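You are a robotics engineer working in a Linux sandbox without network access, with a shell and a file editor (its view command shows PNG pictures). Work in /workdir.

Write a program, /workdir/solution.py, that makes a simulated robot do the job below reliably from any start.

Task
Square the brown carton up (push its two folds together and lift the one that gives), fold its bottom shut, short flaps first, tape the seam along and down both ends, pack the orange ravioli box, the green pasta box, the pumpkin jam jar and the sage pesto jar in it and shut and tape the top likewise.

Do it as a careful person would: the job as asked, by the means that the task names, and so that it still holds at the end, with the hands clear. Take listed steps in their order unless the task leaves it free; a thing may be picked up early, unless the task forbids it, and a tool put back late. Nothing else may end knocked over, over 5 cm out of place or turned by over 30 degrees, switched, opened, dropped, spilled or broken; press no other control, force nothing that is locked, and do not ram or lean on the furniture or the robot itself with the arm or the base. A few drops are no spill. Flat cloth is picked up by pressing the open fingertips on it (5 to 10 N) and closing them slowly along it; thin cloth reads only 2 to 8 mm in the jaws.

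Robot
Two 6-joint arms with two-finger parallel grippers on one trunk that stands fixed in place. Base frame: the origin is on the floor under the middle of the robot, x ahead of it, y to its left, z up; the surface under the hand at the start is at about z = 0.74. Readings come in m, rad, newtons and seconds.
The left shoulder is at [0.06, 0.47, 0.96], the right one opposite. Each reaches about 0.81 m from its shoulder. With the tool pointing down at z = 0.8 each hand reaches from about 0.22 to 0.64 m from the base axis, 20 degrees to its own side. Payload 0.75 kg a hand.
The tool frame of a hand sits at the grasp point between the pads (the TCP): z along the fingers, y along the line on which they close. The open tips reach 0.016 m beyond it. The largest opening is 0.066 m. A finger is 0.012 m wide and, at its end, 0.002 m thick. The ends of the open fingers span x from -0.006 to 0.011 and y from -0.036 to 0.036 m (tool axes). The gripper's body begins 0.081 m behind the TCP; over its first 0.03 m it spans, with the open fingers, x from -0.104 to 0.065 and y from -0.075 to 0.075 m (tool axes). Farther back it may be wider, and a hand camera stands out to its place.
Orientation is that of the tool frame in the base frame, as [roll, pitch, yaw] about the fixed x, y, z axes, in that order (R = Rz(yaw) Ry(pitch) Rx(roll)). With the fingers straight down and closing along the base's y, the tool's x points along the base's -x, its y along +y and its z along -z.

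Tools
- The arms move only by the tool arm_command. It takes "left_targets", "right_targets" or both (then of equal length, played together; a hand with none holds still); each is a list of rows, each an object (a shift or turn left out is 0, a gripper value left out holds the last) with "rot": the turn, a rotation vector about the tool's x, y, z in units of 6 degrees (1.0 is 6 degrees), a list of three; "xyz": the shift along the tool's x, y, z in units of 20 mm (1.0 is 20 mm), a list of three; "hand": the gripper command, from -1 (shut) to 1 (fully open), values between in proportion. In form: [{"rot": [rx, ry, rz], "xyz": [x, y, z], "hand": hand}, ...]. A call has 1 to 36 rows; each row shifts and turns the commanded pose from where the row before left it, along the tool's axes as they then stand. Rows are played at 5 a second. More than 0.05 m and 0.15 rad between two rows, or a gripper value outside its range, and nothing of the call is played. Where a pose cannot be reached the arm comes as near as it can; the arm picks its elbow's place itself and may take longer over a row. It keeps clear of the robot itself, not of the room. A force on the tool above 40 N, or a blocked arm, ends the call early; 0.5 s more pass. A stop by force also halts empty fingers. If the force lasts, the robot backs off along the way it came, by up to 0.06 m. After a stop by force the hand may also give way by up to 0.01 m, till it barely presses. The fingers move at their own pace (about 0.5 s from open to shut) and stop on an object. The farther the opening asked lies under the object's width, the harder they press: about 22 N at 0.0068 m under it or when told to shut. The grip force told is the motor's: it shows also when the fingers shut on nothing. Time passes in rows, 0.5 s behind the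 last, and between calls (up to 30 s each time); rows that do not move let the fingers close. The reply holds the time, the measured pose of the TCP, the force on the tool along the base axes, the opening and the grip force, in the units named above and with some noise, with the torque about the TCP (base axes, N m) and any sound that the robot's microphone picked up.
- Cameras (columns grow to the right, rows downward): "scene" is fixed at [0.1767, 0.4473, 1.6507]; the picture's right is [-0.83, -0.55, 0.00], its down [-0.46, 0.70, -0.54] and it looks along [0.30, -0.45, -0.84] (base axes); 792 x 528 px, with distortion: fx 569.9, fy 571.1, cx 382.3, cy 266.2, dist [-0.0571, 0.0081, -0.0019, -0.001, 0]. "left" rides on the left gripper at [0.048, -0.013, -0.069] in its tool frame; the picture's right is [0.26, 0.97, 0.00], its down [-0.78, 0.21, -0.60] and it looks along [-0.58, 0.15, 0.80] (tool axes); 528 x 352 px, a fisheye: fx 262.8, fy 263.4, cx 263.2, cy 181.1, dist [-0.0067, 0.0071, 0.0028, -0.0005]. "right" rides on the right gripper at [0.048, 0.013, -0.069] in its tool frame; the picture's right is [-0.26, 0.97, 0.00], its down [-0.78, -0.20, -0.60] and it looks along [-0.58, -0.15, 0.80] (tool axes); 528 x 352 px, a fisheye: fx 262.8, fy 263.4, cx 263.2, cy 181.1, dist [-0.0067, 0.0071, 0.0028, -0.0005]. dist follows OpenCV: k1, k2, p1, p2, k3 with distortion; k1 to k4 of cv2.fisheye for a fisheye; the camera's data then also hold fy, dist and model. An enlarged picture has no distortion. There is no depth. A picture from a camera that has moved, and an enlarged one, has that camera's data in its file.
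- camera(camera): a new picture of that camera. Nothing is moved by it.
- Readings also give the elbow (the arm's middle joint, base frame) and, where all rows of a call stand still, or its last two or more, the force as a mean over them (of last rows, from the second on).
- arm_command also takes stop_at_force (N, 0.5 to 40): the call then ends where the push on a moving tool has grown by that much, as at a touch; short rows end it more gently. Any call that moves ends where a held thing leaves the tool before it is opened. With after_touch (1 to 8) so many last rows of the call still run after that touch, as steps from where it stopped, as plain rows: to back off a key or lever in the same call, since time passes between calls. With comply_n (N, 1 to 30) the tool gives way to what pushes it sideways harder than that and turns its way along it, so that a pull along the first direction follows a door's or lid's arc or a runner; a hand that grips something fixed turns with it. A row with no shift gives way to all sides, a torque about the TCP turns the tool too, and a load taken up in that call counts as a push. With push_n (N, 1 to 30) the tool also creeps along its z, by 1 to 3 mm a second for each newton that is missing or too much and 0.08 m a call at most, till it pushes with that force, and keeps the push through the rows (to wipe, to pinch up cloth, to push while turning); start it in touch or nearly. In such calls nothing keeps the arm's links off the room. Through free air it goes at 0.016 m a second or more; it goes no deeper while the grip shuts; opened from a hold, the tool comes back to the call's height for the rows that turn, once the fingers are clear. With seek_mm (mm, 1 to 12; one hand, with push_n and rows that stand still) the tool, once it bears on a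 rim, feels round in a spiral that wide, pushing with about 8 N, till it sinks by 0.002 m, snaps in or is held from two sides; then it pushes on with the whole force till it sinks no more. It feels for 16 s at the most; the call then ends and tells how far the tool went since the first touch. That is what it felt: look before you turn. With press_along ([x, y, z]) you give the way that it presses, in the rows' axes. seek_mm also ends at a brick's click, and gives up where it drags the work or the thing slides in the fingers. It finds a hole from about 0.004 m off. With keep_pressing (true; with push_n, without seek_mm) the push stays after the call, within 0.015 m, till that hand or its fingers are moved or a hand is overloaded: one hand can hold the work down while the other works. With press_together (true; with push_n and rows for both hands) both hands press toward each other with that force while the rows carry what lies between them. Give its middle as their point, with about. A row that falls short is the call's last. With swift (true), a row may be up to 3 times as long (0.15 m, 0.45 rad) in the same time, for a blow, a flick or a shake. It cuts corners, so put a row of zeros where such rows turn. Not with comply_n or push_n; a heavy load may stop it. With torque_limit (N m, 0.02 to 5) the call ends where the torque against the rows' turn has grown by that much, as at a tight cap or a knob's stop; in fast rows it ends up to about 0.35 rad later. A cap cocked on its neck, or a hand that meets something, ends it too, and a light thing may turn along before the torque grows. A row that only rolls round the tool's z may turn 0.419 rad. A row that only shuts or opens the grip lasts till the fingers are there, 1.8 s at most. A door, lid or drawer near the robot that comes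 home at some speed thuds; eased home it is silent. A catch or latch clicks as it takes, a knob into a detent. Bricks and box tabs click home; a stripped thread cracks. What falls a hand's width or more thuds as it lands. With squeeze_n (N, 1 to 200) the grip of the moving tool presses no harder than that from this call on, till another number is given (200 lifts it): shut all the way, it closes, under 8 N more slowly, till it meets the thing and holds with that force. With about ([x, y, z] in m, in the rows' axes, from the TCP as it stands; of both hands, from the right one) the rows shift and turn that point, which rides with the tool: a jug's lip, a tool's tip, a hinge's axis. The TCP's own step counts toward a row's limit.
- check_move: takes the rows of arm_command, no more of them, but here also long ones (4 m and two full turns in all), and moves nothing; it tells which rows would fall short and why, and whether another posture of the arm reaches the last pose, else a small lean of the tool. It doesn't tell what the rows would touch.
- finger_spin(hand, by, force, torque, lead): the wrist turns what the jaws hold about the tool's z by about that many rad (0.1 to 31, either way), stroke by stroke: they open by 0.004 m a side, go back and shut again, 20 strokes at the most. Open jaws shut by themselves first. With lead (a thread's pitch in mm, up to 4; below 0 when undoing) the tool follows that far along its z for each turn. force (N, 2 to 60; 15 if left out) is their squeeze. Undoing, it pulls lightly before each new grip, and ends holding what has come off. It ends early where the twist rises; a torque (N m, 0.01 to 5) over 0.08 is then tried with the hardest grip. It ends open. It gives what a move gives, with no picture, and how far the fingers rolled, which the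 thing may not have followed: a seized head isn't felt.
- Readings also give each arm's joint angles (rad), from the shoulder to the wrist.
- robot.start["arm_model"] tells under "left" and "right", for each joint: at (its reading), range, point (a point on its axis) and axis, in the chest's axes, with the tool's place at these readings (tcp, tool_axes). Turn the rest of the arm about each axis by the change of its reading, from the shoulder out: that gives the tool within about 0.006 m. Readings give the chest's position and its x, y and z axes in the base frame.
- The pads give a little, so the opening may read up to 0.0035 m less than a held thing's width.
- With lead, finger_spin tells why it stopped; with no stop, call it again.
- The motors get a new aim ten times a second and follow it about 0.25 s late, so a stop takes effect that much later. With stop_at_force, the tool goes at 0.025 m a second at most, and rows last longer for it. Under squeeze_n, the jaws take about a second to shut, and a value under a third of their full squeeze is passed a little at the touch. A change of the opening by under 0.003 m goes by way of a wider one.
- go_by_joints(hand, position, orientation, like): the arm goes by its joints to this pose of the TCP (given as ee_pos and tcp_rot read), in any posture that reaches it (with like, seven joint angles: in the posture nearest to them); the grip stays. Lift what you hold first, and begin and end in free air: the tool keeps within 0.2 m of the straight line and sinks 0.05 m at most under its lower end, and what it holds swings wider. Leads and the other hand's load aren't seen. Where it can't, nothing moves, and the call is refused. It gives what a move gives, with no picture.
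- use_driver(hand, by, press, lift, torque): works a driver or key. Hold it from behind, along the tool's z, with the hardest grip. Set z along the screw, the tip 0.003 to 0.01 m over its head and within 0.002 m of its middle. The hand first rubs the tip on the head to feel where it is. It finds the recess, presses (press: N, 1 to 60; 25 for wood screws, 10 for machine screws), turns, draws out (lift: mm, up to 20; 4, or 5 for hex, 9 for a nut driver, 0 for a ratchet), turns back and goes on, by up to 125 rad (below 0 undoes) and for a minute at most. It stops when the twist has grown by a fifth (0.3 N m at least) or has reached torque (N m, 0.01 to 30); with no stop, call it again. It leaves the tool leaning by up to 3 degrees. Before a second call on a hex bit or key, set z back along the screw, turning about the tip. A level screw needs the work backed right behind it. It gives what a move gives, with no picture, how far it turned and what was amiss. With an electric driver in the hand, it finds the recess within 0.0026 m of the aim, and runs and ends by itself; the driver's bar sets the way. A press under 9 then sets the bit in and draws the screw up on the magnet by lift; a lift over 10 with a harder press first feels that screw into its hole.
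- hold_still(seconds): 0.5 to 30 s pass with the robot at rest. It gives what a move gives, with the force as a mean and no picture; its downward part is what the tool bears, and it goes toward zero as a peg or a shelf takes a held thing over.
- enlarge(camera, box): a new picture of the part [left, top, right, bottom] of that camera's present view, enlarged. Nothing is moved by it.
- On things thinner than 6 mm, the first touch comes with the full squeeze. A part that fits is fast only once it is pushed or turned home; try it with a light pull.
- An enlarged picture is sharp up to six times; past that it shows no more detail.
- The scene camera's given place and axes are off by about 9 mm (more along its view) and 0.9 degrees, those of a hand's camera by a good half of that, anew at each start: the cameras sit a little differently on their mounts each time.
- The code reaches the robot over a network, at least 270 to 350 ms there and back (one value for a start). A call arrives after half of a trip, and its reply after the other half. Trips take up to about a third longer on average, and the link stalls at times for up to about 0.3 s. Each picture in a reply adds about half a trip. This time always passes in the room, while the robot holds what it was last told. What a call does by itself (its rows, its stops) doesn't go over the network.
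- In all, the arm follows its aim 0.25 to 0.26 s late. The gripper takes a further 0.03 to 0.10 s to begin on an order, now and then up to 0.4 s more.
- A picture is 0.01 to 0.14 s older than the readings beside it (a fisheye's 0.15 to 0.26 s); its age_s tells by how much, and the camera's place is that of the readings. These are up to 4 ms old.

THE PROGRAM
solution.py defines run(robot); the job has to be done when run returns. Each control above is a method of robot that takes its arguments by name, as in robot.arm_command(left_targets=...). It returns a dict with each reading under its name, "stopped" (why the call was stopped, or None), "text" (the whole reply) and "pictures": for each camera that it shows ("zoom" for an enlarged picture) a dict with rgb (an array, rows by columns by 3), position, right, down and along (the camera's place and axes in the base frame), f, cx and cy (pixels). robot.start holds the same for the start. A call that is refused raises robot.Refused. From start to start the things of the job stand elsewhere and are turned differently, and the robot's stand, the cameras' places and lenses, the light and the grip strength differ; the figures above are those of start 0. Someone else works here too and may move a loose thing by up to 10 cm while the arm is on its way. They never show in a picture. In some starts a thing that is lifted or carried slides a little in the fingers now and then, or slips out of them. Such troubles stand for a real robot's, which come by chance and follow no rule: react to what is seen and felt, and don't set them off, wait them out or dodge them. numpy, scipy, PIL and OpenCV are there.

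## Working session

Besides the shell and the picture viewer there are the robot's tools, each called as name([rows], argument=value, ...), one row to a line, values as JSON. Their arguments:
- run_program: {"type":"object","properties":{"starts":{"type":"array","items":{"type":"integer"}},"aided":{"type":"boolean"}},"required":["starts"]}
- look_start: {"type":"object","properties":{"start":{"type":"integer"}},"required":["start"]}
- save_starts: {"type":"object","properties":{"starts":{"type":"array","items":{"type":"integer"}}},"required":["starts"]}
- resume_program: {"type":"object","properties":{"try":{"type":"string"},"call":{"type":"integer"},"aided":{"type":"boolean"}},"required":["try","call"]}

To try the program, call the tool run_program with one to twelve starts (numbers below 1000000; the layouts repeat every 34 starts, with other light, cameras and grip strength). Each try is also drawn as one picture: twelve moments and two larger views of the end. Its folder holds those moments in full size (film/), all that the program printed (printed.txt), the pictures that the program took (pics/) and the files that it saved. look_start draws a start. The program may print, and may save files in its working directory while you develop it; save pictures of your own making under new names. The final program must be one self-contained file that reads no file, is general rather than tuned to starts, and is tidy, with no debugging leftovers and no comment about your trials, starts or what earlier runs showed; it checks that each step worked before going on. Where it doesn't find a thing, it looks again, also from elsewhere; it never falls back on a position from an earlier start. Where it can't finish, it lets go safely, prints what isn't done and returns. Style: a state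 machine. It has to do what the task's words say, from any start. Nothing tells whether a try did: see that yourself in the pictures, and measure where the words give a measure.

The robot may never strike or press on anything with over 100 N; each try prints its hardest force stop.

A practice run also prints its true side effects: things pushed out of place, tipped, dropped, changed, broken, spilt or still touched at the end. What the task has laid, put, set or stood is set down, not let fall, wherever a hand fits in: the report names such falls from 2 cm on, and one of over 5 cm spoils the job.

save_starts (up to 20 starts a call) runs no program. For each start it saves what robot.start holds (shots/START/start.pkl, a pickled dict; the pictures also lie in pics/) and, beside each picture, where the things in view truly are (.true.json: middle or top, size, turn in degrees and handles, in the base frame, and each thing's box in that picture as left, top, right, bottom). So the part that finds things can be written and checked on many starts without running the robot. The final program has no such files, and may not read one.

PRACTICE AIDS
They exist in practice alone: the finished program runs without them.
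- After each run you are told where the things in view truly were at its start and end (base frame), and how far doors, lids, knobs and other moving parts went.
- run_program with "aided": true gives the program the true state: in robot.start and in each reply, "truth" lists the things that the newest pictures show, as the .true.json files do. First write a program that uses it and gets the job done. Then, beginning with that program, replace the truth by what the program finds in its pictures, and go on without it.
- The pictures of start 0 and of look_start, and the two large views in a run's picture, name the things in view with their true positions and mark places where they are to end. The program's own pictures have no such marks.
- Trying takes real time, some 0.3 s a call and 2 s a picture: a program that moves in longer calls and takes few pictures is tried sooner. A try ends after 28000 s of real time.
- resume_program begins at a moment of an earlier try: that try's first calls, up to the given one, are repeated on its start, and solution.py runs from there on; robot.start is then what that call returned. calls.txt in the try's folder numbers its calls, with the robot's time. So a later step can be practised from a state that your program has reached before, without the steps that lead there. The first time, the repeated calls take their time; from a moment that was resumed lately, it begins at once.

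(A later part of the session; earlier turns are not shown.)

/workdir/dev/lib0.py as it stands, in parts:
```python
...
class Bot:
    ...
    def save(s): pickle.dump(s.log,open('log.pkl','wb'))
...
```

```bash
cd /workdir && sed -n 330,600p src/d_job.py; cat dev/fake.py dev/fake_eyes.py; cat o
```

```text
        return "cut"

    def cut(self):
        self.roll((WALL + 0.03, -0.035, 60), (WALL + 0.06, 0.02, 45, 2), (WALL + 0.04, 0.06, 30))
        return "return_gun"

    def return_gun(self):
        """The gun hangs nose down in the jaws, and swings level as the nose comes to bear on the table."""
        rig, right, grip = self.rig, self.right, self.gun_grip
        rig.go((self.left.aim.moved(0.05 * Z), None), pace=0.012, learn=1.0)
        rig.rise(CLEAR, [self.left])
        rig.enter((resting(self.left), None))
        rig.rise(CLEAR - 0.03, [right])
        right.work_at(TIP)
        rig.swing((None, right.solve(grip.moved(0.33 * Z), self.gun_posture)))
        self.note("over")
        rig.reach((None, grip.moved(0.17 * Z + 0.05 * self.gun.u).opened(None)))
        rig.go((None, grip.moved(0.1 * Z + 0.025 * self.gun.u).opened(None)), pace=0.01)
        self.note("nose")
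        rig.go((None, grip.moved(0.04 * Z + 0.004 * self.gun.u).opened(None)), (None, grip.opened(None)), pace=0.01)
        self.note("laid")
        rig.grip(right, 0.05)
        rig.go((None, grip.moved(0.08 * Z)), learn=1.0)
        return "turn_over" if self.box.middle[2] > 0.83 else None

    def slide(self, goal):
        """Take the carton between both hands, and bring it to a goal."""
        rig = self.rig
        self.park()
        box = self.box = self.eyes.carton(self.box)
        if box.near(goal, 0.012, 5):
            return
        wide = on_ends(box, 0.03)
        rig.enter(raised(wide), wide, *samples(lambda s: on_ends(box.toward(goal, s))))
        rig.reach(wide, on_ends(box, 0.018), pace=0.025)
        rig.go(on_ends(box), on_ends(box, -0.003, 10), pace=SLOW)
        gap = (self.left.point - self.right.point) @ box.v / 2 - HALF - 0.004
        self.note("clamped", gap)

        def carried(s):
            place = box.toward(goal, ramp(s, 0.1, 0.9))
            return on_ends(Place(place.point(up=0.012 * min(ramp(s, 0, 0.1), 1 - ramp(s, 0.9, 1))), place.yaw), gap, 10)
        if not rig.insist(carried, 3, 0.01, learn=0.6):
            raise Trouble("sliding stopped")
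        self.note("slid")
        rig.go(on_ends(goal, gap), on_ends(goal, gap + 0.025), pace=SLOW, learn=1.0)
        self.park()
        self.box = self.eyes.carton(goal)

    def turn_over(self):
        """Take the carton between two fingertips, and roll both hands half a turn."""
        rig = self.rig
        goal = choose_packing_place(self.gun, self.board, self.edge)
        self.slide(Place(at_height(goal.middle, ON_FLAPS), goal.yaw))
        box = self.box
        first, last = Place(box.point(up=-PIVOT), box.yaw), Place(goal.point(up=PIVOT - 0.002), goal.yaw)

        def rolled(s, gap, force=SQUEEZE):
            place, high = first.toward(last, ramp(s, 0.15, 0.85)), min(ramp(s, 0, 0.15), 1 - ramp(s, 0.85, 1))
            return on_pivots(Place(at_height(place.middle, mix(place.middle[2], 0.91, high)), place.yaw),
                             180 * ramp(s, 0.1, 0.87), gap, force)
        wide = rolled(0, 0.03, 0)
        rig.enter(raised(rolled(0, 0.07, 0), 0.9), wide, *samples(lambda s: rolled(s, 0), 24))
        if not rig.reach(wide, rolled(0, 0.018, 0), pace=0.025):
            raise Trouble("no way to the carton's ends")
        rig.go(rolled(0, 0, 0), rolled(0, -0.003), pace=SLOW)
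        gap = (self.left.point - self.right.point) @ box.v / 2 - HALF - 0.001
        self.note("clamped", gap, self.left.force, self.right.force)
        for part in range(4):
            if not rig.follow(lambda s: rolled((part + s) / 4, gap), 0.012, learn=0.6):
                raise Trouble("turning stopped")
            self.note("rolled", norm(self.left.point - self.right.point))
        rig.go(rolled(1, gap, 0), rolled(1, gap + 0.025, 0), pace=SLOW, learn=1.0)
        self.box = goal
        return "spread_flaps"

    def spread_flaps(self):
        """The hand is wider than the carton, so the long flaps are bent out of its way."""
        rig = self.rig
        self.park()
        box = self.box = self.eyes.carton(self.box)
        inside = in_long_flaps(box, 0, 0.022)
        rig.enter(raised(inside), inside, *samples(lambda s: in_long_flaps(box, 95 * s, 0)))
        rig.reach(lifted(inside, 0.04), inside, pace=0.025)
        rig.insist(lambda s: in_long_flaps(box, 100 * ramp(s, 0.1, 1), mix(0.022, 0.002, ramp(s, 0, 0.2))), 4, 0.009)
        self.note("spread")
        rig.wait(4)
        rig.follow(lambda s: in_long_flaps(box, mix(100, 50, s), 0.002 + 0.02 * s * s), 0.012, learn=1.0)
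        self.park()
        self.box = self.eyes.carton(self.box)
        return "next_good"

    # Packing

    def next_good(self):
        waiting = [name for name in BERTHS if name not in self.packed]
        if not waiting:
            self.slide(self.work_place(UPRIGHT))
            return "fold_short_flaps"
        self.park()
        self.box = self.eyes.carton(self.box)
        self.goods = self.eyes.goods(waiting)
        self.good = self.goods[waiting[0]]
        self.retry(waiting[0], 7)
        return "pack" if packing_grasp(self.right, self.good, self.box)[0] < 0.03 else "bring_near"

    def pick(self, arm, choose):
        """Grip the good that is due, looking at it on the way down; the grasp, or None if it was missed."""
        rig, grasp = self.rig, choose(self.good)
        rig.enter(rig.only(arm, raised([grasp.moved(-0.1 * grasp.axes[:, 2])], 0.99)[0]), rig.only(arm, grasp))
        for back in (0.1, 0.045):
            rig.reach(rig.only(arm, grasp.moved(-back * grasp.axes[:, 2])), pace=0.025)
            self.good = self.eyes.good(self.good, arm)
            grasp = choose(self.good)
        rig.reach(rig.only(arm, grasp.moved(-0.03 * grasp.axes[:, 2])), within=0.002)
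        rig.go(rig.only(arm, grasp), pace=SLOW)
        rig.grip(arm, 0.0, 5)
        self.note("gripped", arm.opening)
        if abs(arm.opening - self.good.size[1]) > 0.007:
            rig.grip(arm, OPEN)
            return None
        return grasp.opened(None)

    def bring_near(self):
        """The left hand sets the good down where the right one gets at it."""
        rig, left = self.rig, self.left
        grasp = self.pick(left, lambda good: fetching_grasp(left, good))
        if grasp:
            others = [good for name, good in self.goods.items() if name != self.good.name]
            goal, release = choose_relay(rig, self.good, grasp, others, self.box, self.board, self.edge)
            self.note("relay", goal.middle, goal.yaw)
            if rig.go((grasp.moved(0.075 * Z), None), (release.moved(0.08 * Z), None), learn=1.0):
                rig.reach((release.moved(0.02 * Z), None))
                rig.go((release.moved(-0.002 * Z), None), pace=0.004)
            rig.grip(left, OPEN)
            rig.go((left.aim.moved(-0.05 * left.aim.axes[:, 2]), None), learn=1.0)
        return "next_good"

    def pack(self):
        rig, right = self.rig, self.right
        grasp = self.pick(right, lambda good: packing_grasp(right, good, self.box)[1])
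        if not grasp:
            return "next_good"
        berth = in_carton(self.box, self.good, *BERTHS[self.good.name])
        entry = berth.moved(-self.box.v * self.box.local(berth.point - 0.09 * berth.axes[:, 2])[1])
        above = raised([entry], 0.99)[0]
        if rig.go((None, raised([grasp], 0.99)[0]), learn=1.0) and rig.swing((None, right.solve(above, right.planned))):
            rig.reach((None, above.moved(-0.03 * Z)))
            rig.call("camera", camera="right")
            rig.go((None, entry.moved(0.015 * Z)), (None, berth.moved(0.008 * Z)), (None, berth), pace=0.01)
            self.note("in")
            self.packed.append(self.good.name)
        rig.grip(right, OPEN)
        rig.go((None, berth.moved(-0.04 * berth.axes[:, 2])), (None, entry.moved(0.07 * Z)), pace=0.01, learn=1.0)
        self.note("out")
        return "next_good"


def outline(place, half_u, half_v):
    return np.array([place.point(a * half_u, b * half_v) for a, b in ((1, 1), (-1, 1), (-1, -1), (1, -1))])


def gap_between(one, other):
    """Width of the widest strip along a side that parts two rectangles; below zero where they overlap."""
    normals = [unit(level(corners[0] - corners[k])) for corners in (one, other) for k in (1, 3)]
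    return max(max((one @ n).min() - (other @ n).max(), (other @ n).min() - (one @ n).max()) for n in normals)


def choose_spot(flat, board, edge):
    """Where to work on the standing carton: off the board, on the table, and in reach of both hands."""
    def cost(spot):
        gap = gap_between(outline(Place(spot, 45), WIDTH / 2 + CARD, HALF), outline(board, 0.1, 0.15))
        return (norm(spot - [min(0.38, flat.middle[0] + 0.01), -0.13, TABLE]) + 10 * max(0, 0.02 - gap)
                + 5 * max(0, edge + 0.085 - spot[0]) + 3 * max(0, norm(spot[:2] - [0.06, 0.47]) - 0.7))
    return min((np.array([x, y, TABLE]) for x in np.arange(0.31, 0.415, 0.01) for y in np.arange(-0.2, -0.1, 0.01)),
               key=cost)


def choose_flat_place(rig, flat, board, edge):
    """The nearest place for the flat carton at which both hands get at its folds with ease."""
    def cost(place):
        gap = gap_between(outline(place, 0.126, 0.185), outline(board, 0.1, 0.15))
        room = gap_between(outline(Place(place.point(0, 0.185), place.yaw), 0.02, 0.02), outline(board, 0.1, 0.15))
        left = rig.left.stretch(Aim(place.point(0, 0.2), leaning(place.v, 19)))
        right = rig.right.stretch(Aim(place.point(0, -0.2), leaning(-place.v, 15)))
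        return (norm(place.middle - flat.middle) + 0.003 * abs(place.yaw - flat.yaw) + 5 * max(0, left - 0.55)
                + 2 * max(0, 0.25 - right) + 0.015 * max(0, place.yaw - 18) + 6 * max(0, 0.02 - gap, 0.015 - room)
                + 3 * max(0, edge + 0.07 - place.middle[0]))
    others = [Place(flat.middle + [x, y, 0], flat.yaw + yaw) for x in np.arange(-0.09, 0.001, 0.015)
              for y in np.arange(-0.03, 0.061, 0.015) for yaw in range(-12, 31, 6)]
    best = min(others, key=cost)
    return best if cost(best) < cost(flat) - 0.05 else flat


def choose_packing_place(gun, board, edge):
    """Where to fill the carton: square to both hands, and far enough right to leave room beside it."""
    def cost(place):
        carton = outline(place, WIDTH / 2 + CARD, HALF)
        return (norm(level(place.middle - [0.385, -0.215, 0])) + 5 * max(0, edge + 0.075 - place.middle[0])
                + 10 * max(0, 0.035 - gap_between(carton, outline(gun, 0.154, 0.063)))
                + 10 * max(0, 0.03 - gap_between(carton, outline(board, 0.1, 0.15))))
    return min((Place([x, y, UPRIGHT], 8) for x in np.arange(0.365, 0.43, 0.01) for y in np.arange(-0.235, -0.12, 0.01)),
               key=cost)


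def crowding(aim, box):
    """How far a hand comes into the room that the open carton needs."""
    inside = [WIDTH / 2 + FLAP + 0.02, HALF + 0.025] - np.abs(box.local(hand_corners(aim))[:, :2])
    return max(0, inside.min(axis=1).max())


def grip_sides(arm, good):
    """The level directions to which the hand's camera may point when it grips a good."""
    if good.round:
        return [turn(Z, yaw) @ unit(level(arm.shoulder - good.middle)) for yaw in (0, 30, -30)]
    return [good.u, -good.u]


def packing_grasp(arm, good, box):
    """What speaks against the right hand's taking a good as it stands, and the best grasp."""
    def cost(aim):
        roll = abs(arm.postures(aim)[0][5])
        return 10 * max(0, arm.stretch(aim) - 0.6) + 2 * crowding(aim, box) + 0.003 * roll + max(0, roll - 2.6)
    best = min((on_good(good, side, PACKING_LEAN) for side in grip_sides(arm, good)), key=cost)
    return cost(best), best


def fetching_grasp(arm, good):
    """The left hand's grasp: as upright as its reach allows."""
    def cost(option):
        side, lean, sideways = option
        aim = on_good(good, *option)
        return (max(0, arm.stretch(aim) - 0.58) + 0.00005 * lean + 0.0008 * abs(sideways) + 0.00004 * sideways ** 2
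                - 0.002 * side @ unit(arm.shoulder - good.middle))
    return on_good(good, *min(((side, lean, sideways) for side in grip_sides(arm, good) for lean in range(0, 41, 5)
                               for sideways in range(-24, 25, 4)), key=cost))


def choose_relay(rig, good, grasp, others, box, board, edge):
    """A free place for a good that both hands reach, and the left hand's aim for setting it down there."""
    def option(x, y, spin):
        on_board = np.all(np.abs(board.local([x, y, 0])[:2]) < [0.1, 0.15])
        goal = Good(good.name, [x, y, TABLE + BOARD * on_board + good.size[2] / 2], good.yaw + spin)
        return goal, Aim(goal.middle + turn(Z, spin) @ (grasp.point - good.middle), turn(Z, spin) @ grasp.axes)

    def cost(candidate):
        goal, release = candidate
        corners = outline(goal, *good.size[:2] / 2)
        clear_of_rim = max(gap_between(corners, outline(board, 0.1, 0.15)),
                           ([0.1, 0.15] - np.abs(board.local(corners)[:, :2])).min())
        nearest = min([gap_between(corners, outline(other, *other.size[:2] / 2)) for other in others] + [1])
        return (3 * max(0, rig.right.stretch(on_good(goal, -Y, 0)) - 0.575) + packing_grasp(rig.right, goal, box)[0]
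                + 4 * max(0, rig.left.stretch(release) - 0.58) + 4 * crowding(release, box)
                + 0.8 * max(0, 0.012 - clear_of_rim) + 6 * max(0, 0.035 - nearest)
                + 6 * max(0, edge + 0.04 - goal.middle[0]) + 0.05 * abs(goal.middle[0] - 0.36)
                + 0.02 * max(0, abs(rig.left.postures(release)[0][5]) - 1.2))
    return min((option(x, y, spin) for x in np.arange(0.28, 0.43, 0.02) for y in np.arange(-0.03, 0.11, 0.02)
                for spin in range(-90, 91, 30)), key=cost)
# dry run of solution.py against a kinematic stand-in: fake.py START... | fake.py -r
import sys,glob,pickle,runpy,os,json,io,contextlib,numpy as np
sys.path.insert(0,'/workdir/dev'); import lib0 as L
from scipy.spatial.transform import Rotation as Rot
class Fake:
    class Refused(Exception): pass
    def __init__(s,a):
        log=[]
        if a=='-r':
            run,n=open('/workdir/tmp/resume').read().split(); log=[e for e in pickle.load(open(f"/workdir/{run}/log.pkl","rb"))["log"] if e[0]<=int(n)]; a=run.split('start')[-1]
        s.st=st=int(a); s.start=pickle.load(open(f'/workdir/shots/{st%34}/start.pkl','rb')); s.pics=dict(s.start['pictures']); s.T={}
        for f in glob.glob(f'/workdir/shots/{st%34}/pics/*.true.json'): s.T.update({t['name']:t for t in json.load(open(f))['things']})
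        for e in log: s.start.update(e[3]); s.T.update({t['name']:t for t in e[3].get('truth',[])})
        s.start['truth']=list(s.T.values()); s.r=dict(s.start); s.clock=0; s.n=0; s.said=set()
        s.P={h:(np.array(s.r[h+'_ee_pos']),Rot.from_euler('xyz',s.r[h+'_tcp_rot']).as_matrix()) for h in L.SIDES}
        s.q={h:np.array(s.r[h+'_joint angles'])[[0,1,3,4,5,6]] for h in L.SIDES}
    def reply(s,dt=0.4,**k):
        s.clock+=dt; r=dict(s.r,text='',stopped=None,clock=s.clock,pictures={}); r.update(k)
        for h in L.SIDES:
            r[h+'_ee_pos']=s.P[h][0].tolist(); r[h+'_tcp_rot']=Rot.from_matrix(s.P[h][1]).as_euler('xyz').tolist(); q=s.q[h].tolist(); r[h+'_joint angles']=q[:2]+[0]+q[2:]
        return r
    def say(s,key,*t):
        if key not in s.said: s.said.add(key); print('FAKE',s.st,*key,*t,file=sys.__stdout__)
    def arm_command(s,**k):
        s.n+=1; st=sys._getframe(1)
        while st and st.f_code.co_name!='step': st=st.f_back
        st=st.f_locals['self'].state if st else ''
        for i in range(36):
          for h in L.SIDES:
            rows=k.get(h+'_targets',[])
            if i<len(rows):
                row=rows[i]; d=np.array(row['xyz'])*0.02; w=np.radians(6)*np.array(row['rot']); p,R=s.P[h]
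                if 'hand' in row: s.r[h+'_grip_width']=max(0.051,(row['hand']+1)*0.033)
                if np.linalg.norm(d)>0.05 or np.linalg.norm(w)>0.15: s.say((st,h,'step'),d,w)
                s.P[h]=(p+R@d,R@L.rmat(w)); q=L.ik(h,*s.P[h],near=s.q[h])
                if L.reach(h,*s.P[h])>0.592: s.say((st,h,'reach'),round(L.reach(h,*s.P[h]),3),(s.P[h][0]*1000).round())
                if q is not None:
                    if L.margin(q)<0.03: s.say((st,h,'limit'),q.round(2))
                    if np.abs(q-s.q[h]).max()>0.6: s.say((st,h,'jump'),s.q[h].round(2),q.round(2))
                    s.q[h]=q
        return s.reply(0.85+0.2*max(len(k.get(h+'_targets',[])) for h in L.SIDES))
    def go_by_joints(s,hand,position,orientation,like):
        s.P[hand]=(np.array(position),Rot.from_euler('xyz',orientation).as_matrix()); s.q[hand]=np.delete(like,2); s.say((hand,'flip',s.n),s.q[hand].round(2)); return s.reply(4)
    def camera(s,camera): return s.reply(pictures={camera:s.pics[camera]})
    def enlarge(s,camera,box): return s.reply(pictures={'zoom':s.pics[camera]})
    def hold_still(s,seconds): return s.reply(seconds)
os.chdir("/workdir/tmp"); import signal; signal.alarm(100)
for a in sys.argv[1:]:
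    F=Fake(a); G=runpy.run_path('/workdir/solution.py')['run'].__globals__ if 0 else {}
    exec(compile(open('/workdir/solution.py').read().replace('raise Trouble(f"no succ','raise  Trouble(f"no succ').replace('raise Trouble(','str('),'solution.py','exec'),G); exec(open('/workdir/dev/fake_eyes.py').read(),G); G['FAKE']=F
    with contextlib.redirect_stdout(io.StringIO()) as o: G['run'](F)
    print('FAKE',a,'done',round(F.clock),'s',F.n,'calls',open('out.txt').read().strip().split('\n')[-1][:60])
Job.note=lambda *a:None
def _flat(self,*a):
    import sys; g=sys._getframe(1).f_locals.get('goal')
    if g: return g
    t=FAKE.T.get('brown carton',{'centre':[.45,-.13,0],'yaw':-90}); p=Place(at_height(t['centre'],TABLE),t['yaw']+90); return Place(p.point(0,-0.075),p.yaw)
def _board(self): t=FAKE.T.get('gift board',{'centre':[.5,.22,0],'yaw':0}); return Place(at_height(t['centre'],TABLE),t['yaw'])
Eyes.flat_carton=_flat; Eyes.board=_board; Eyes.carton=lambda self,g,*a,**k:(setattr(g,"corner",(80 if not hasattr(self,"k") else 90) if __import__("sys")._getframe(1).f_code.co_name=="true_up" else 85),setattr(self,"k",1) if __import__("sys")._getframe(1).f_code.co_name=="true_up" else 0,g)[-1]
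Eyes.gun=lambda self:Place([0.45,-0.48,0.769],12)
Eyes.gun_in_hand=lambda self,*a:Hold(turn(Z,180)@turn(Y,47)@np.diag([-1.,1,-1]),[0.137,0.044,0.135])
Eyes.table_edge=lambda self,flat:min(0.31,flat.middle[0]-0.15)

def _goods(self,names):
    import sys; L=sys._getframe(1).f_locals['self']; G={n:Good(n,FAKE.T[n]['centre'],FAKE.T[n]['yaw']) for n in names}
    G.update({n:g for n,g in RELAID.items() if n in names}); return G
RELAID={}; _cr=choose_relay
def choose_relay(*a):
    g,r=_cr(*a); RELAID[g.name]=g; return g,r
Eyes.goods=_goods; Eyes.good=lambda self,g,arm:g
if 'V' in __import__('os').environ:
    def choose_relay(*a):
        g,r=_cr(*a); RELAID[g.name]=g; FAKE.say((g.name,),g.middle,g.yaw,packing_grasp(a[0].right,g,a[4])[0],a[4].middle); return g,r
#!/bin/bash
# o RUN [from-pattern] [lines]
for d in runs/$1*; do echo "--- $d"; tr -s ' ' < $d/out.txt | sed 's/\[ /[/g; s/\. / /g; s/\.\]/]/g' | awk -v p="${2:-.}" '$0~p{f=1} f' | grep -v "survey done\|draw_near done\|goal .0 0 0" | cut -c1-${4:-150} | head -${3:-30}; done
```

```bash
cd /workdir && cat dev/mont.py dev/pics.py; ls shots/0 shots/0/pics; python3 - <<'E'
from PIL import Image
import glob
ims=[Image.open(glob.glob(f'shots/{s}/pics/*scene.png')[0]).resize((528,352)) for s in (1,5,9,13,17,21,25,29,33)]
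W=Image.new('RGB',(528*3,352*3))
for i,m in enumerate(ims): W.paste(m,(i%3*528,i//3*352))
W.save('tmp/a.png')
E
```

```text
import sys,glob
from PIL import Image,ImageDraw
# mont.py run cols width patterns...
run=sorted(glob.glob(f'/workdir/runs/{sys.argv[1]}*'))[-1] if sys.argv[1]!='.' else sorted(glob.glob('/workdir/runs/*'))[-1]
cols=int(sys.argv[2]); w=int(sys.argv[3]); fs=[]
for p in sys.argv[4:]: fs+=sorted(glob.glob(f'{run}/pics/{p}*.png') or glob.glob(f'{run}/{p}*.png'))
h=w*2//3; W=Image.new('RGB',(cols*w,h*((len(fs)+cols-1)//cols)))
for j,f in enumerate(fs):
    im=Image.open(f).convert('RGB'); k=min(w/im.width,h/im.height); im=im.resize((int(im.width*k),int(im.height*k)),Image.LANCZOS)
    ImageDraw.Draw(im).text((2,2),f.split('/')[-1][:-4],fill=(0,255,0),font_size=14); W.paste(im,((j%cols)*w,(j//cols)*h))
W.save('/workdir/tmp/a.png'); print(run,len(fs))
# pics.py RUN cols width crop(l,t,r,b or -) calls... : pictures of those calls -> tmp/a.png
import sys,glob,pickle
from PIL import Image,ImageDraw
run=sorted(glob.glob(f'/workdir/runs/{sys.argv[1]}*'))[-1]; cols=int(sys.argv[2]); w=int(sys.argv[3]); crop=None if sys.argv[4]=='-' else tuple(map(int,sys.argv[4].split(',')))
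calls=[e[0] for e in pickle.load(open(run+'/log.pkl','rb'))['log'] if e[1] in('camera','enlarge')]
fs=sorted(f for f in glob.glob(run+'/pics/*.png') if not f.split('/')[-1].startswith('000')); M=dict(zip(calls[::-1],fs[::-1]))
ims=[]
for a in sys.argv[5:]:
    for n in ([k for k in calls if int(a.split("-")[0])<=k<=int(a.split("-")[1])] if "-" in a else [min(calls,key=lambda k:abs(k-int(a)))]):
        im=Image.open(M[n]).convert('RGB')
        if crop and 'scene' in M[n]: im=im.crop(crop)
        im=im.resize((w,int(w*im.height/im.width)),Image.LANCZOS); ImageDraw.Draw(im).text((2,2),str(n),fill=(0,255,0),font_size=16); ims.append(im)
h=max(i.height for i in ims); W=Image.new('RGB',(cols*w,h*((len(ims)+cols-1)//cols)))
for j,im in enumerate(ims): W.paste(im,((j%cols)*w,(j//cols)*h))
W.save('/workdir/tmp/a.png')
shots/0:
pics
start.pkl

shots/0/pics:
000_left.json
000_left.png
000_left.true.json
000_right.json
000_right.png
000_right.true.json
000_scene.json
000_scene.png
000_scene.true.json
```

View /workdir/tmp/a.png

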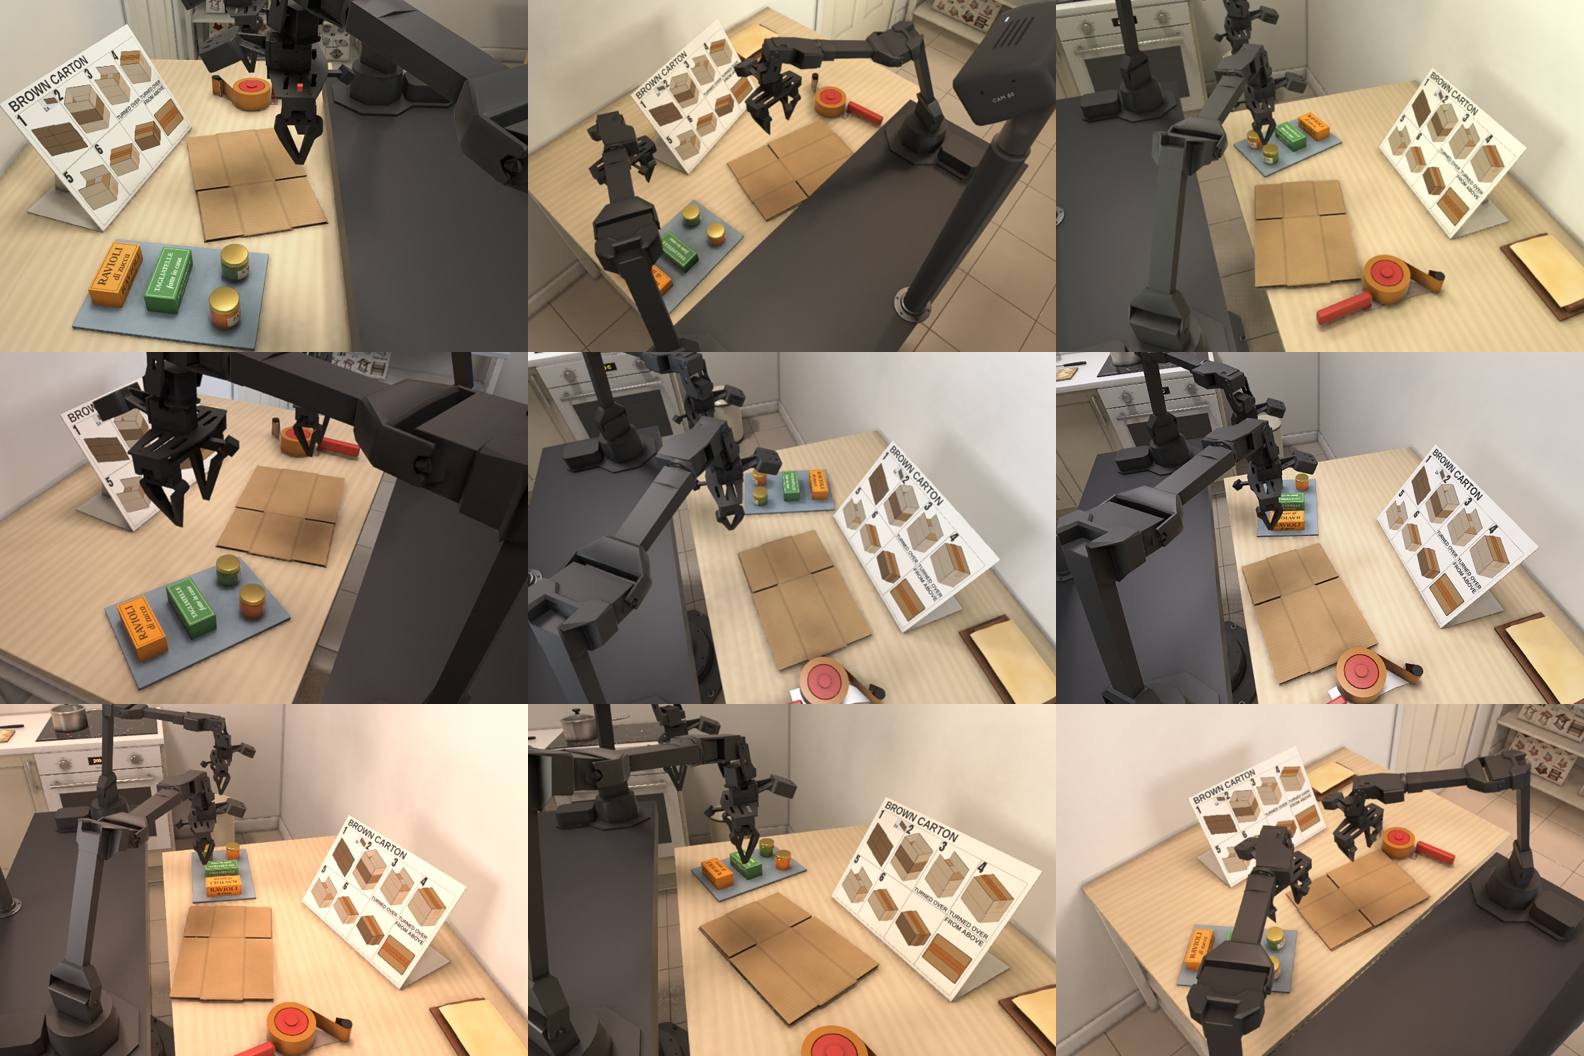

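```bash
cd /workdir && grep -H "given\|\] span" runs/0[34]*/out.txt | tr -s ' ' | cut -c1-230 | tail -40; ./o 052 . 60 200 | grep -v "^ f"
```

```text
runs/037_start0/out.txt:[25] span 372 [ 7. 5. -4.] [ -3. -13. -2.] lw=2 | [ 472 -185 746] -1 t0 e [1 1 0] [-5 6 -2] 
runs/037_start0/out.txt:[27] given 2 16 [ 6. 6. -3.] [ 10. -14. -6.] lw=8 | [ 476 -182 754] 0 t0 e [3 2 1] [-4 3 -4] 
runs/037_start0/out.txt:[29] given 4 35 [-2. 13. -3.] [ -2. -12. -6.] lw=16 | [ 476 -180 765] 0 t0 e [4 2 1] [-6 5 -5] 
runs/037_start0/out.txt:[31] given 9 57 [ 7. 4. -3.] [ -0. -10. -4.] lw=25 | [ 478 -178 776] 0 t1 e [4 1 2] [-4 8 -3] 
runs/037_start14/out.txt:[13] span 375 [-6. 18. 0.] [ 10. -17. -6.] lw=2 | [392 -92 747] 15 t0 e [ 8 -1 2] [-3 -2 -1] 
runs/037_start14/out.txt:[15] given 2 21 [-5. 18. -1.] [ 14. -12. -6.] lw=11 | [390 -92 758] 14 t0 e [ 8 -2 2] [-4 1 1] 
runs/037_start14/out.txt:[17] given 6 42 [-6. 15. -2.] [ 9. -12. -3.] lw=20 | [390 -90 770] 14 t1 e [ 8 -3 2] [-5 3 2] 
runs/037_start14/out.txt:[19] given 11 62 [-4. 12. -2.] [ 3. -10. -3.] lw=28 | [390 -88 780] 15 t1 e [ 9 -3 3] [-4 8 2] 
runs/037_start24/out.txt:[25] span 366 [-7. 12. -1.] [ 20. -16. -6.] lw=2 | [ 472 -207 746] 26 t0 e [ 5 -1 2] [-9 6 1] 
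runs/037_start24/out.txt:[27] given 2 21 [-7. 16. -1.] [ 15. -20. -2.] lw=11 | [ 471 -206 758] 26 t0 e [6 0 2] [-7 -2 1] 
runs/037_start24/out.txt:[29] given 4 41 [-7. 13. -1.] [ 12. -16. -2.] lw=18 | [ 471 -203 767] 26 t0 e [6 0 2] [-9 0 1] 
runs/037_start24/out.txt:[31] given 9 63 [-7. 12. -1.] [ 8. -12. -1.] lw=27 | [ 470 -200 778] 26 t0 e [ 6 -1 2] [-8 6 3] 
runs/037_start30/out.txt:[25] span 370 [-3. 15. 5.] [ -9. -14. 4.] lw=2 | [ 395 -136 747] -17 t0 e [ 5 -1 4] [11 5 3] 
runs/037_start30/out.txt:[27] given 6 22 [ 1. 14. 4.] [ -6. -14. -8.] lw=2 | [ 400 -133 758] -17 t4 e [ 7 -1 6] [13 3 2] 
runs/037_start30/out.txt:[29] given 8 45 [ 2. 11. 4.] [ -5. -12. -6.] lw=2 | [ 402 -131 769] -17 t7 e [ 8 -2 7] [17 4 5] 
runs/039_start14/out.txt:[14] span [5 0 1] [-2 1 -1] [-4. 19. 2.] [ 10. -22. -6.] lw=2 | [393 -90 746] 15 t0 e [5 0 1] [-2 1 -1] 
runs/039_start14/out.txt:[16] given 24 92 [-5. 11. -1.] [ 2. -5. -4.] lw=43 | [390 -78 795] 15 t1 e [ 6 -5 2] [-10 18 2] 
runs/039_start23/out.txt:[23] span [0 1 0] [-5 -5 7] [-12. 34. 16.] [ 16. -34. -3.] lw=5 | [ 328 -294 750] 17 t0 e [0 1 0] [-5 -5 7] 
runs/039_start23/out.txt:[25] given -2 9 [-3. 9. 0.] [-100 100 1600] lw=2 | [ 328 -294 746] 17 t0 e [0 1 0] [0 0 0] 
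runs/039_start24/out.txt:[26] span [5 2 1] [-10 11 1] [-3. 14. 1.] [ 16. -16. -6.] lw=3 | [ 492 -190 748] 17 t0 e [5 2 1] [-10 11 1] 
runs/039_start24/out.txt:[28] given 21 94 [-7. 14. -0.] [ 3. -9. -1.] lw=42 | [ 489 -176 794] 17 t1 e [6 0 2] [-11 18 4] 
runs/039_start30/out.txt:[26] span [5 1 0] [7 6 2] [-8. 24. 5.] [-12. -17. 4.] lw=2 | [ 391 -136 747] -18 t0 e [5 1 0] [7 6 2] 
runs/039_start30/out.txt:[28] given 20 94 [-5. 14. 1.] [-2. -5. -5.] lw=39 | [ 392 -128 792] -17 t1 e [ 1 -5 1] [13 12 4] 
runs/040_start14/out.txt:[15] span 19.0 [3 1 0] [-4 0 1] [-2. 11. 3.] [ 2. -20. -3.] lw=2 | [390 -90 747] 16 t0 e [3 1 0] [-4 0 1] 
runs/040_start14/out.txt:[17] given 20 89 [-3. 6. -2.] [ 1. -4. -6.] lw=37 | [387 -78 793] 16 t1 e [ 3 -1 1] [-10 16 -1] 
runs/040_start23/out.txt:[24] span 10.0 [0 1 0] [-3 -5 3] [-6. 17. 11.] [ 8. -21. -2.] lw=3 | [ 327 -294 748] 17 t0 e [0 1 0] [-3 -5 3] 
runs/040_start23/out.txt:[26] given 8 90 [-4. 13. -0.] [ 3. -7. -6.] lbf=2 lw=25 | [ 328 -289 792] 18 t5 e [ 2 -4 1] [-6 2 0] 
runs/040_start24/out.txt:[27] span 20.0 [ 6 -3 5] [-12 11 -1] [-4. 10. 2.] [ 15. -12. -7.] lw=2 | [ 485 -190 747] 17 t0 e [ 6 -3 5] [-12 11 -1] 
runs/040_start24/out.txt:[29] given 8 90 [-2. 9. 4.] [ 3. -16. -1.] lw=2 | [ 482 -179 793] 17 t15 e [ 9 -2 7] [-8 4 0] 
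runs/040_start30/out.txt:[27] span 18.0 [4 0 0] [5 5 1] [-6. 19. 5.] [ -9. -15. 4.] lw=2 | [ 396 -140 747] -18 t0 e [4 0 0] [5 5 1] 
runs/040_start30/out.txt:[29] given 17 92 [-2. 10. 4.] [-1. -4. -8.] lw=36 | [ 396 -133 790] -17 t1 e [-1 -5 0] [13 9 2] 
--- runs/052_start30
 hold [131 30 148]
 hold [136 32 144]
 ! 539 ['heard: rip'] 
[540] [-126, -34, -20] f4.5 roller [3 -125 -35] rake -18 tw 164,92 slip [-1 -7 3] F[10 -12 -5] [387 -126 792] 48 t90
 ! 547 ['heard: rip'] 
[556] [-96, 12, 18] f12.0 roller [-6 -107 12] rake 21 tw 1,90 slip [4 -7 2] F[4 0 19] [387 -126 792] 48 t90
 ! 563 ['heard: rip'] 
[564] [-60, 12, 18] f3.0 roller [-1 -68 12] rake 19 tw 2,91 slip [4 -6 1] F[2 2 5] [387 -126 792] 48 t90
 ! 569 ['heard: rip'] 
[570] [-24, 12, 18] f3.0 roller [-1 -33 13] rake 20 tw 3,91 slip [4 -7 2] F[0 0 3] [387 -126 792] 48 t90
== tape_start done [572] 1133s btf=90 ftf=90 ltf=90 rtf=90 | [387 -126 792] 48 t90
== hold_beside done [577] 1144s btf=90 ftf=90 ltf=90 rtf=90 | [387 -126 792] 48 t90
 ! 582 ['heard: rip'] 
[583] [22, 12, 28] f1.5 roller [-4 5 12] rake 30 tw 3,91 slip [4 -7 2] F[-4 -3 0] [385 -122 792] 47 t90
 ! 591 ['heard: rip'] 
[592] [60, 12, 38] f6.0 roller [-3 49 12] rake 39 tw 2,91 slip [5 -8 1] F[1 4 5] [385 -122 792] 47 t90
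 ! 599 ['heard: rip'] 
[600] [94, 12, 48] f6.0 roller [-3 80 12] rake 50 tw 2,91 slip [5 -8 2] F[-3 -1 3] [385 -122 792] 47 t90
== tape_end done [602] 1175s btf=90 ftf=90 ltf=90 rtf=90 | [385 -122 792] 47 t90
 ! 603 ['heard: rip'] 
 ! 605 ['heard: rip'] 
[614] [126, -12, 70] f12.0 roller [-33 137 -42] rake 58 tw -13,102 slip [19 44 -29] F[9 17 -7] [390 -126 792] 49 t90
== far done [615] 1192s btf=90 ftf=90 ltf=90 rtf=90 | [390 -126 792] 49 t90
 ! 616 ['heard: snap'] 
[617] cut roller [-15 191 114] rake 14 tw -6,90 slip [9 23 -6] F[13 10 3] [390 -126 792] 49 t90
== cut done [617] 1195s btf=90 ftf=90 ltf=90 rtf=90 | [390 -126 792] 49 t90
== return_gun done [637] 1248s btf=90 ftf=90 ltf=90 rtf=90 | [390 -126 792] 49 t90
```

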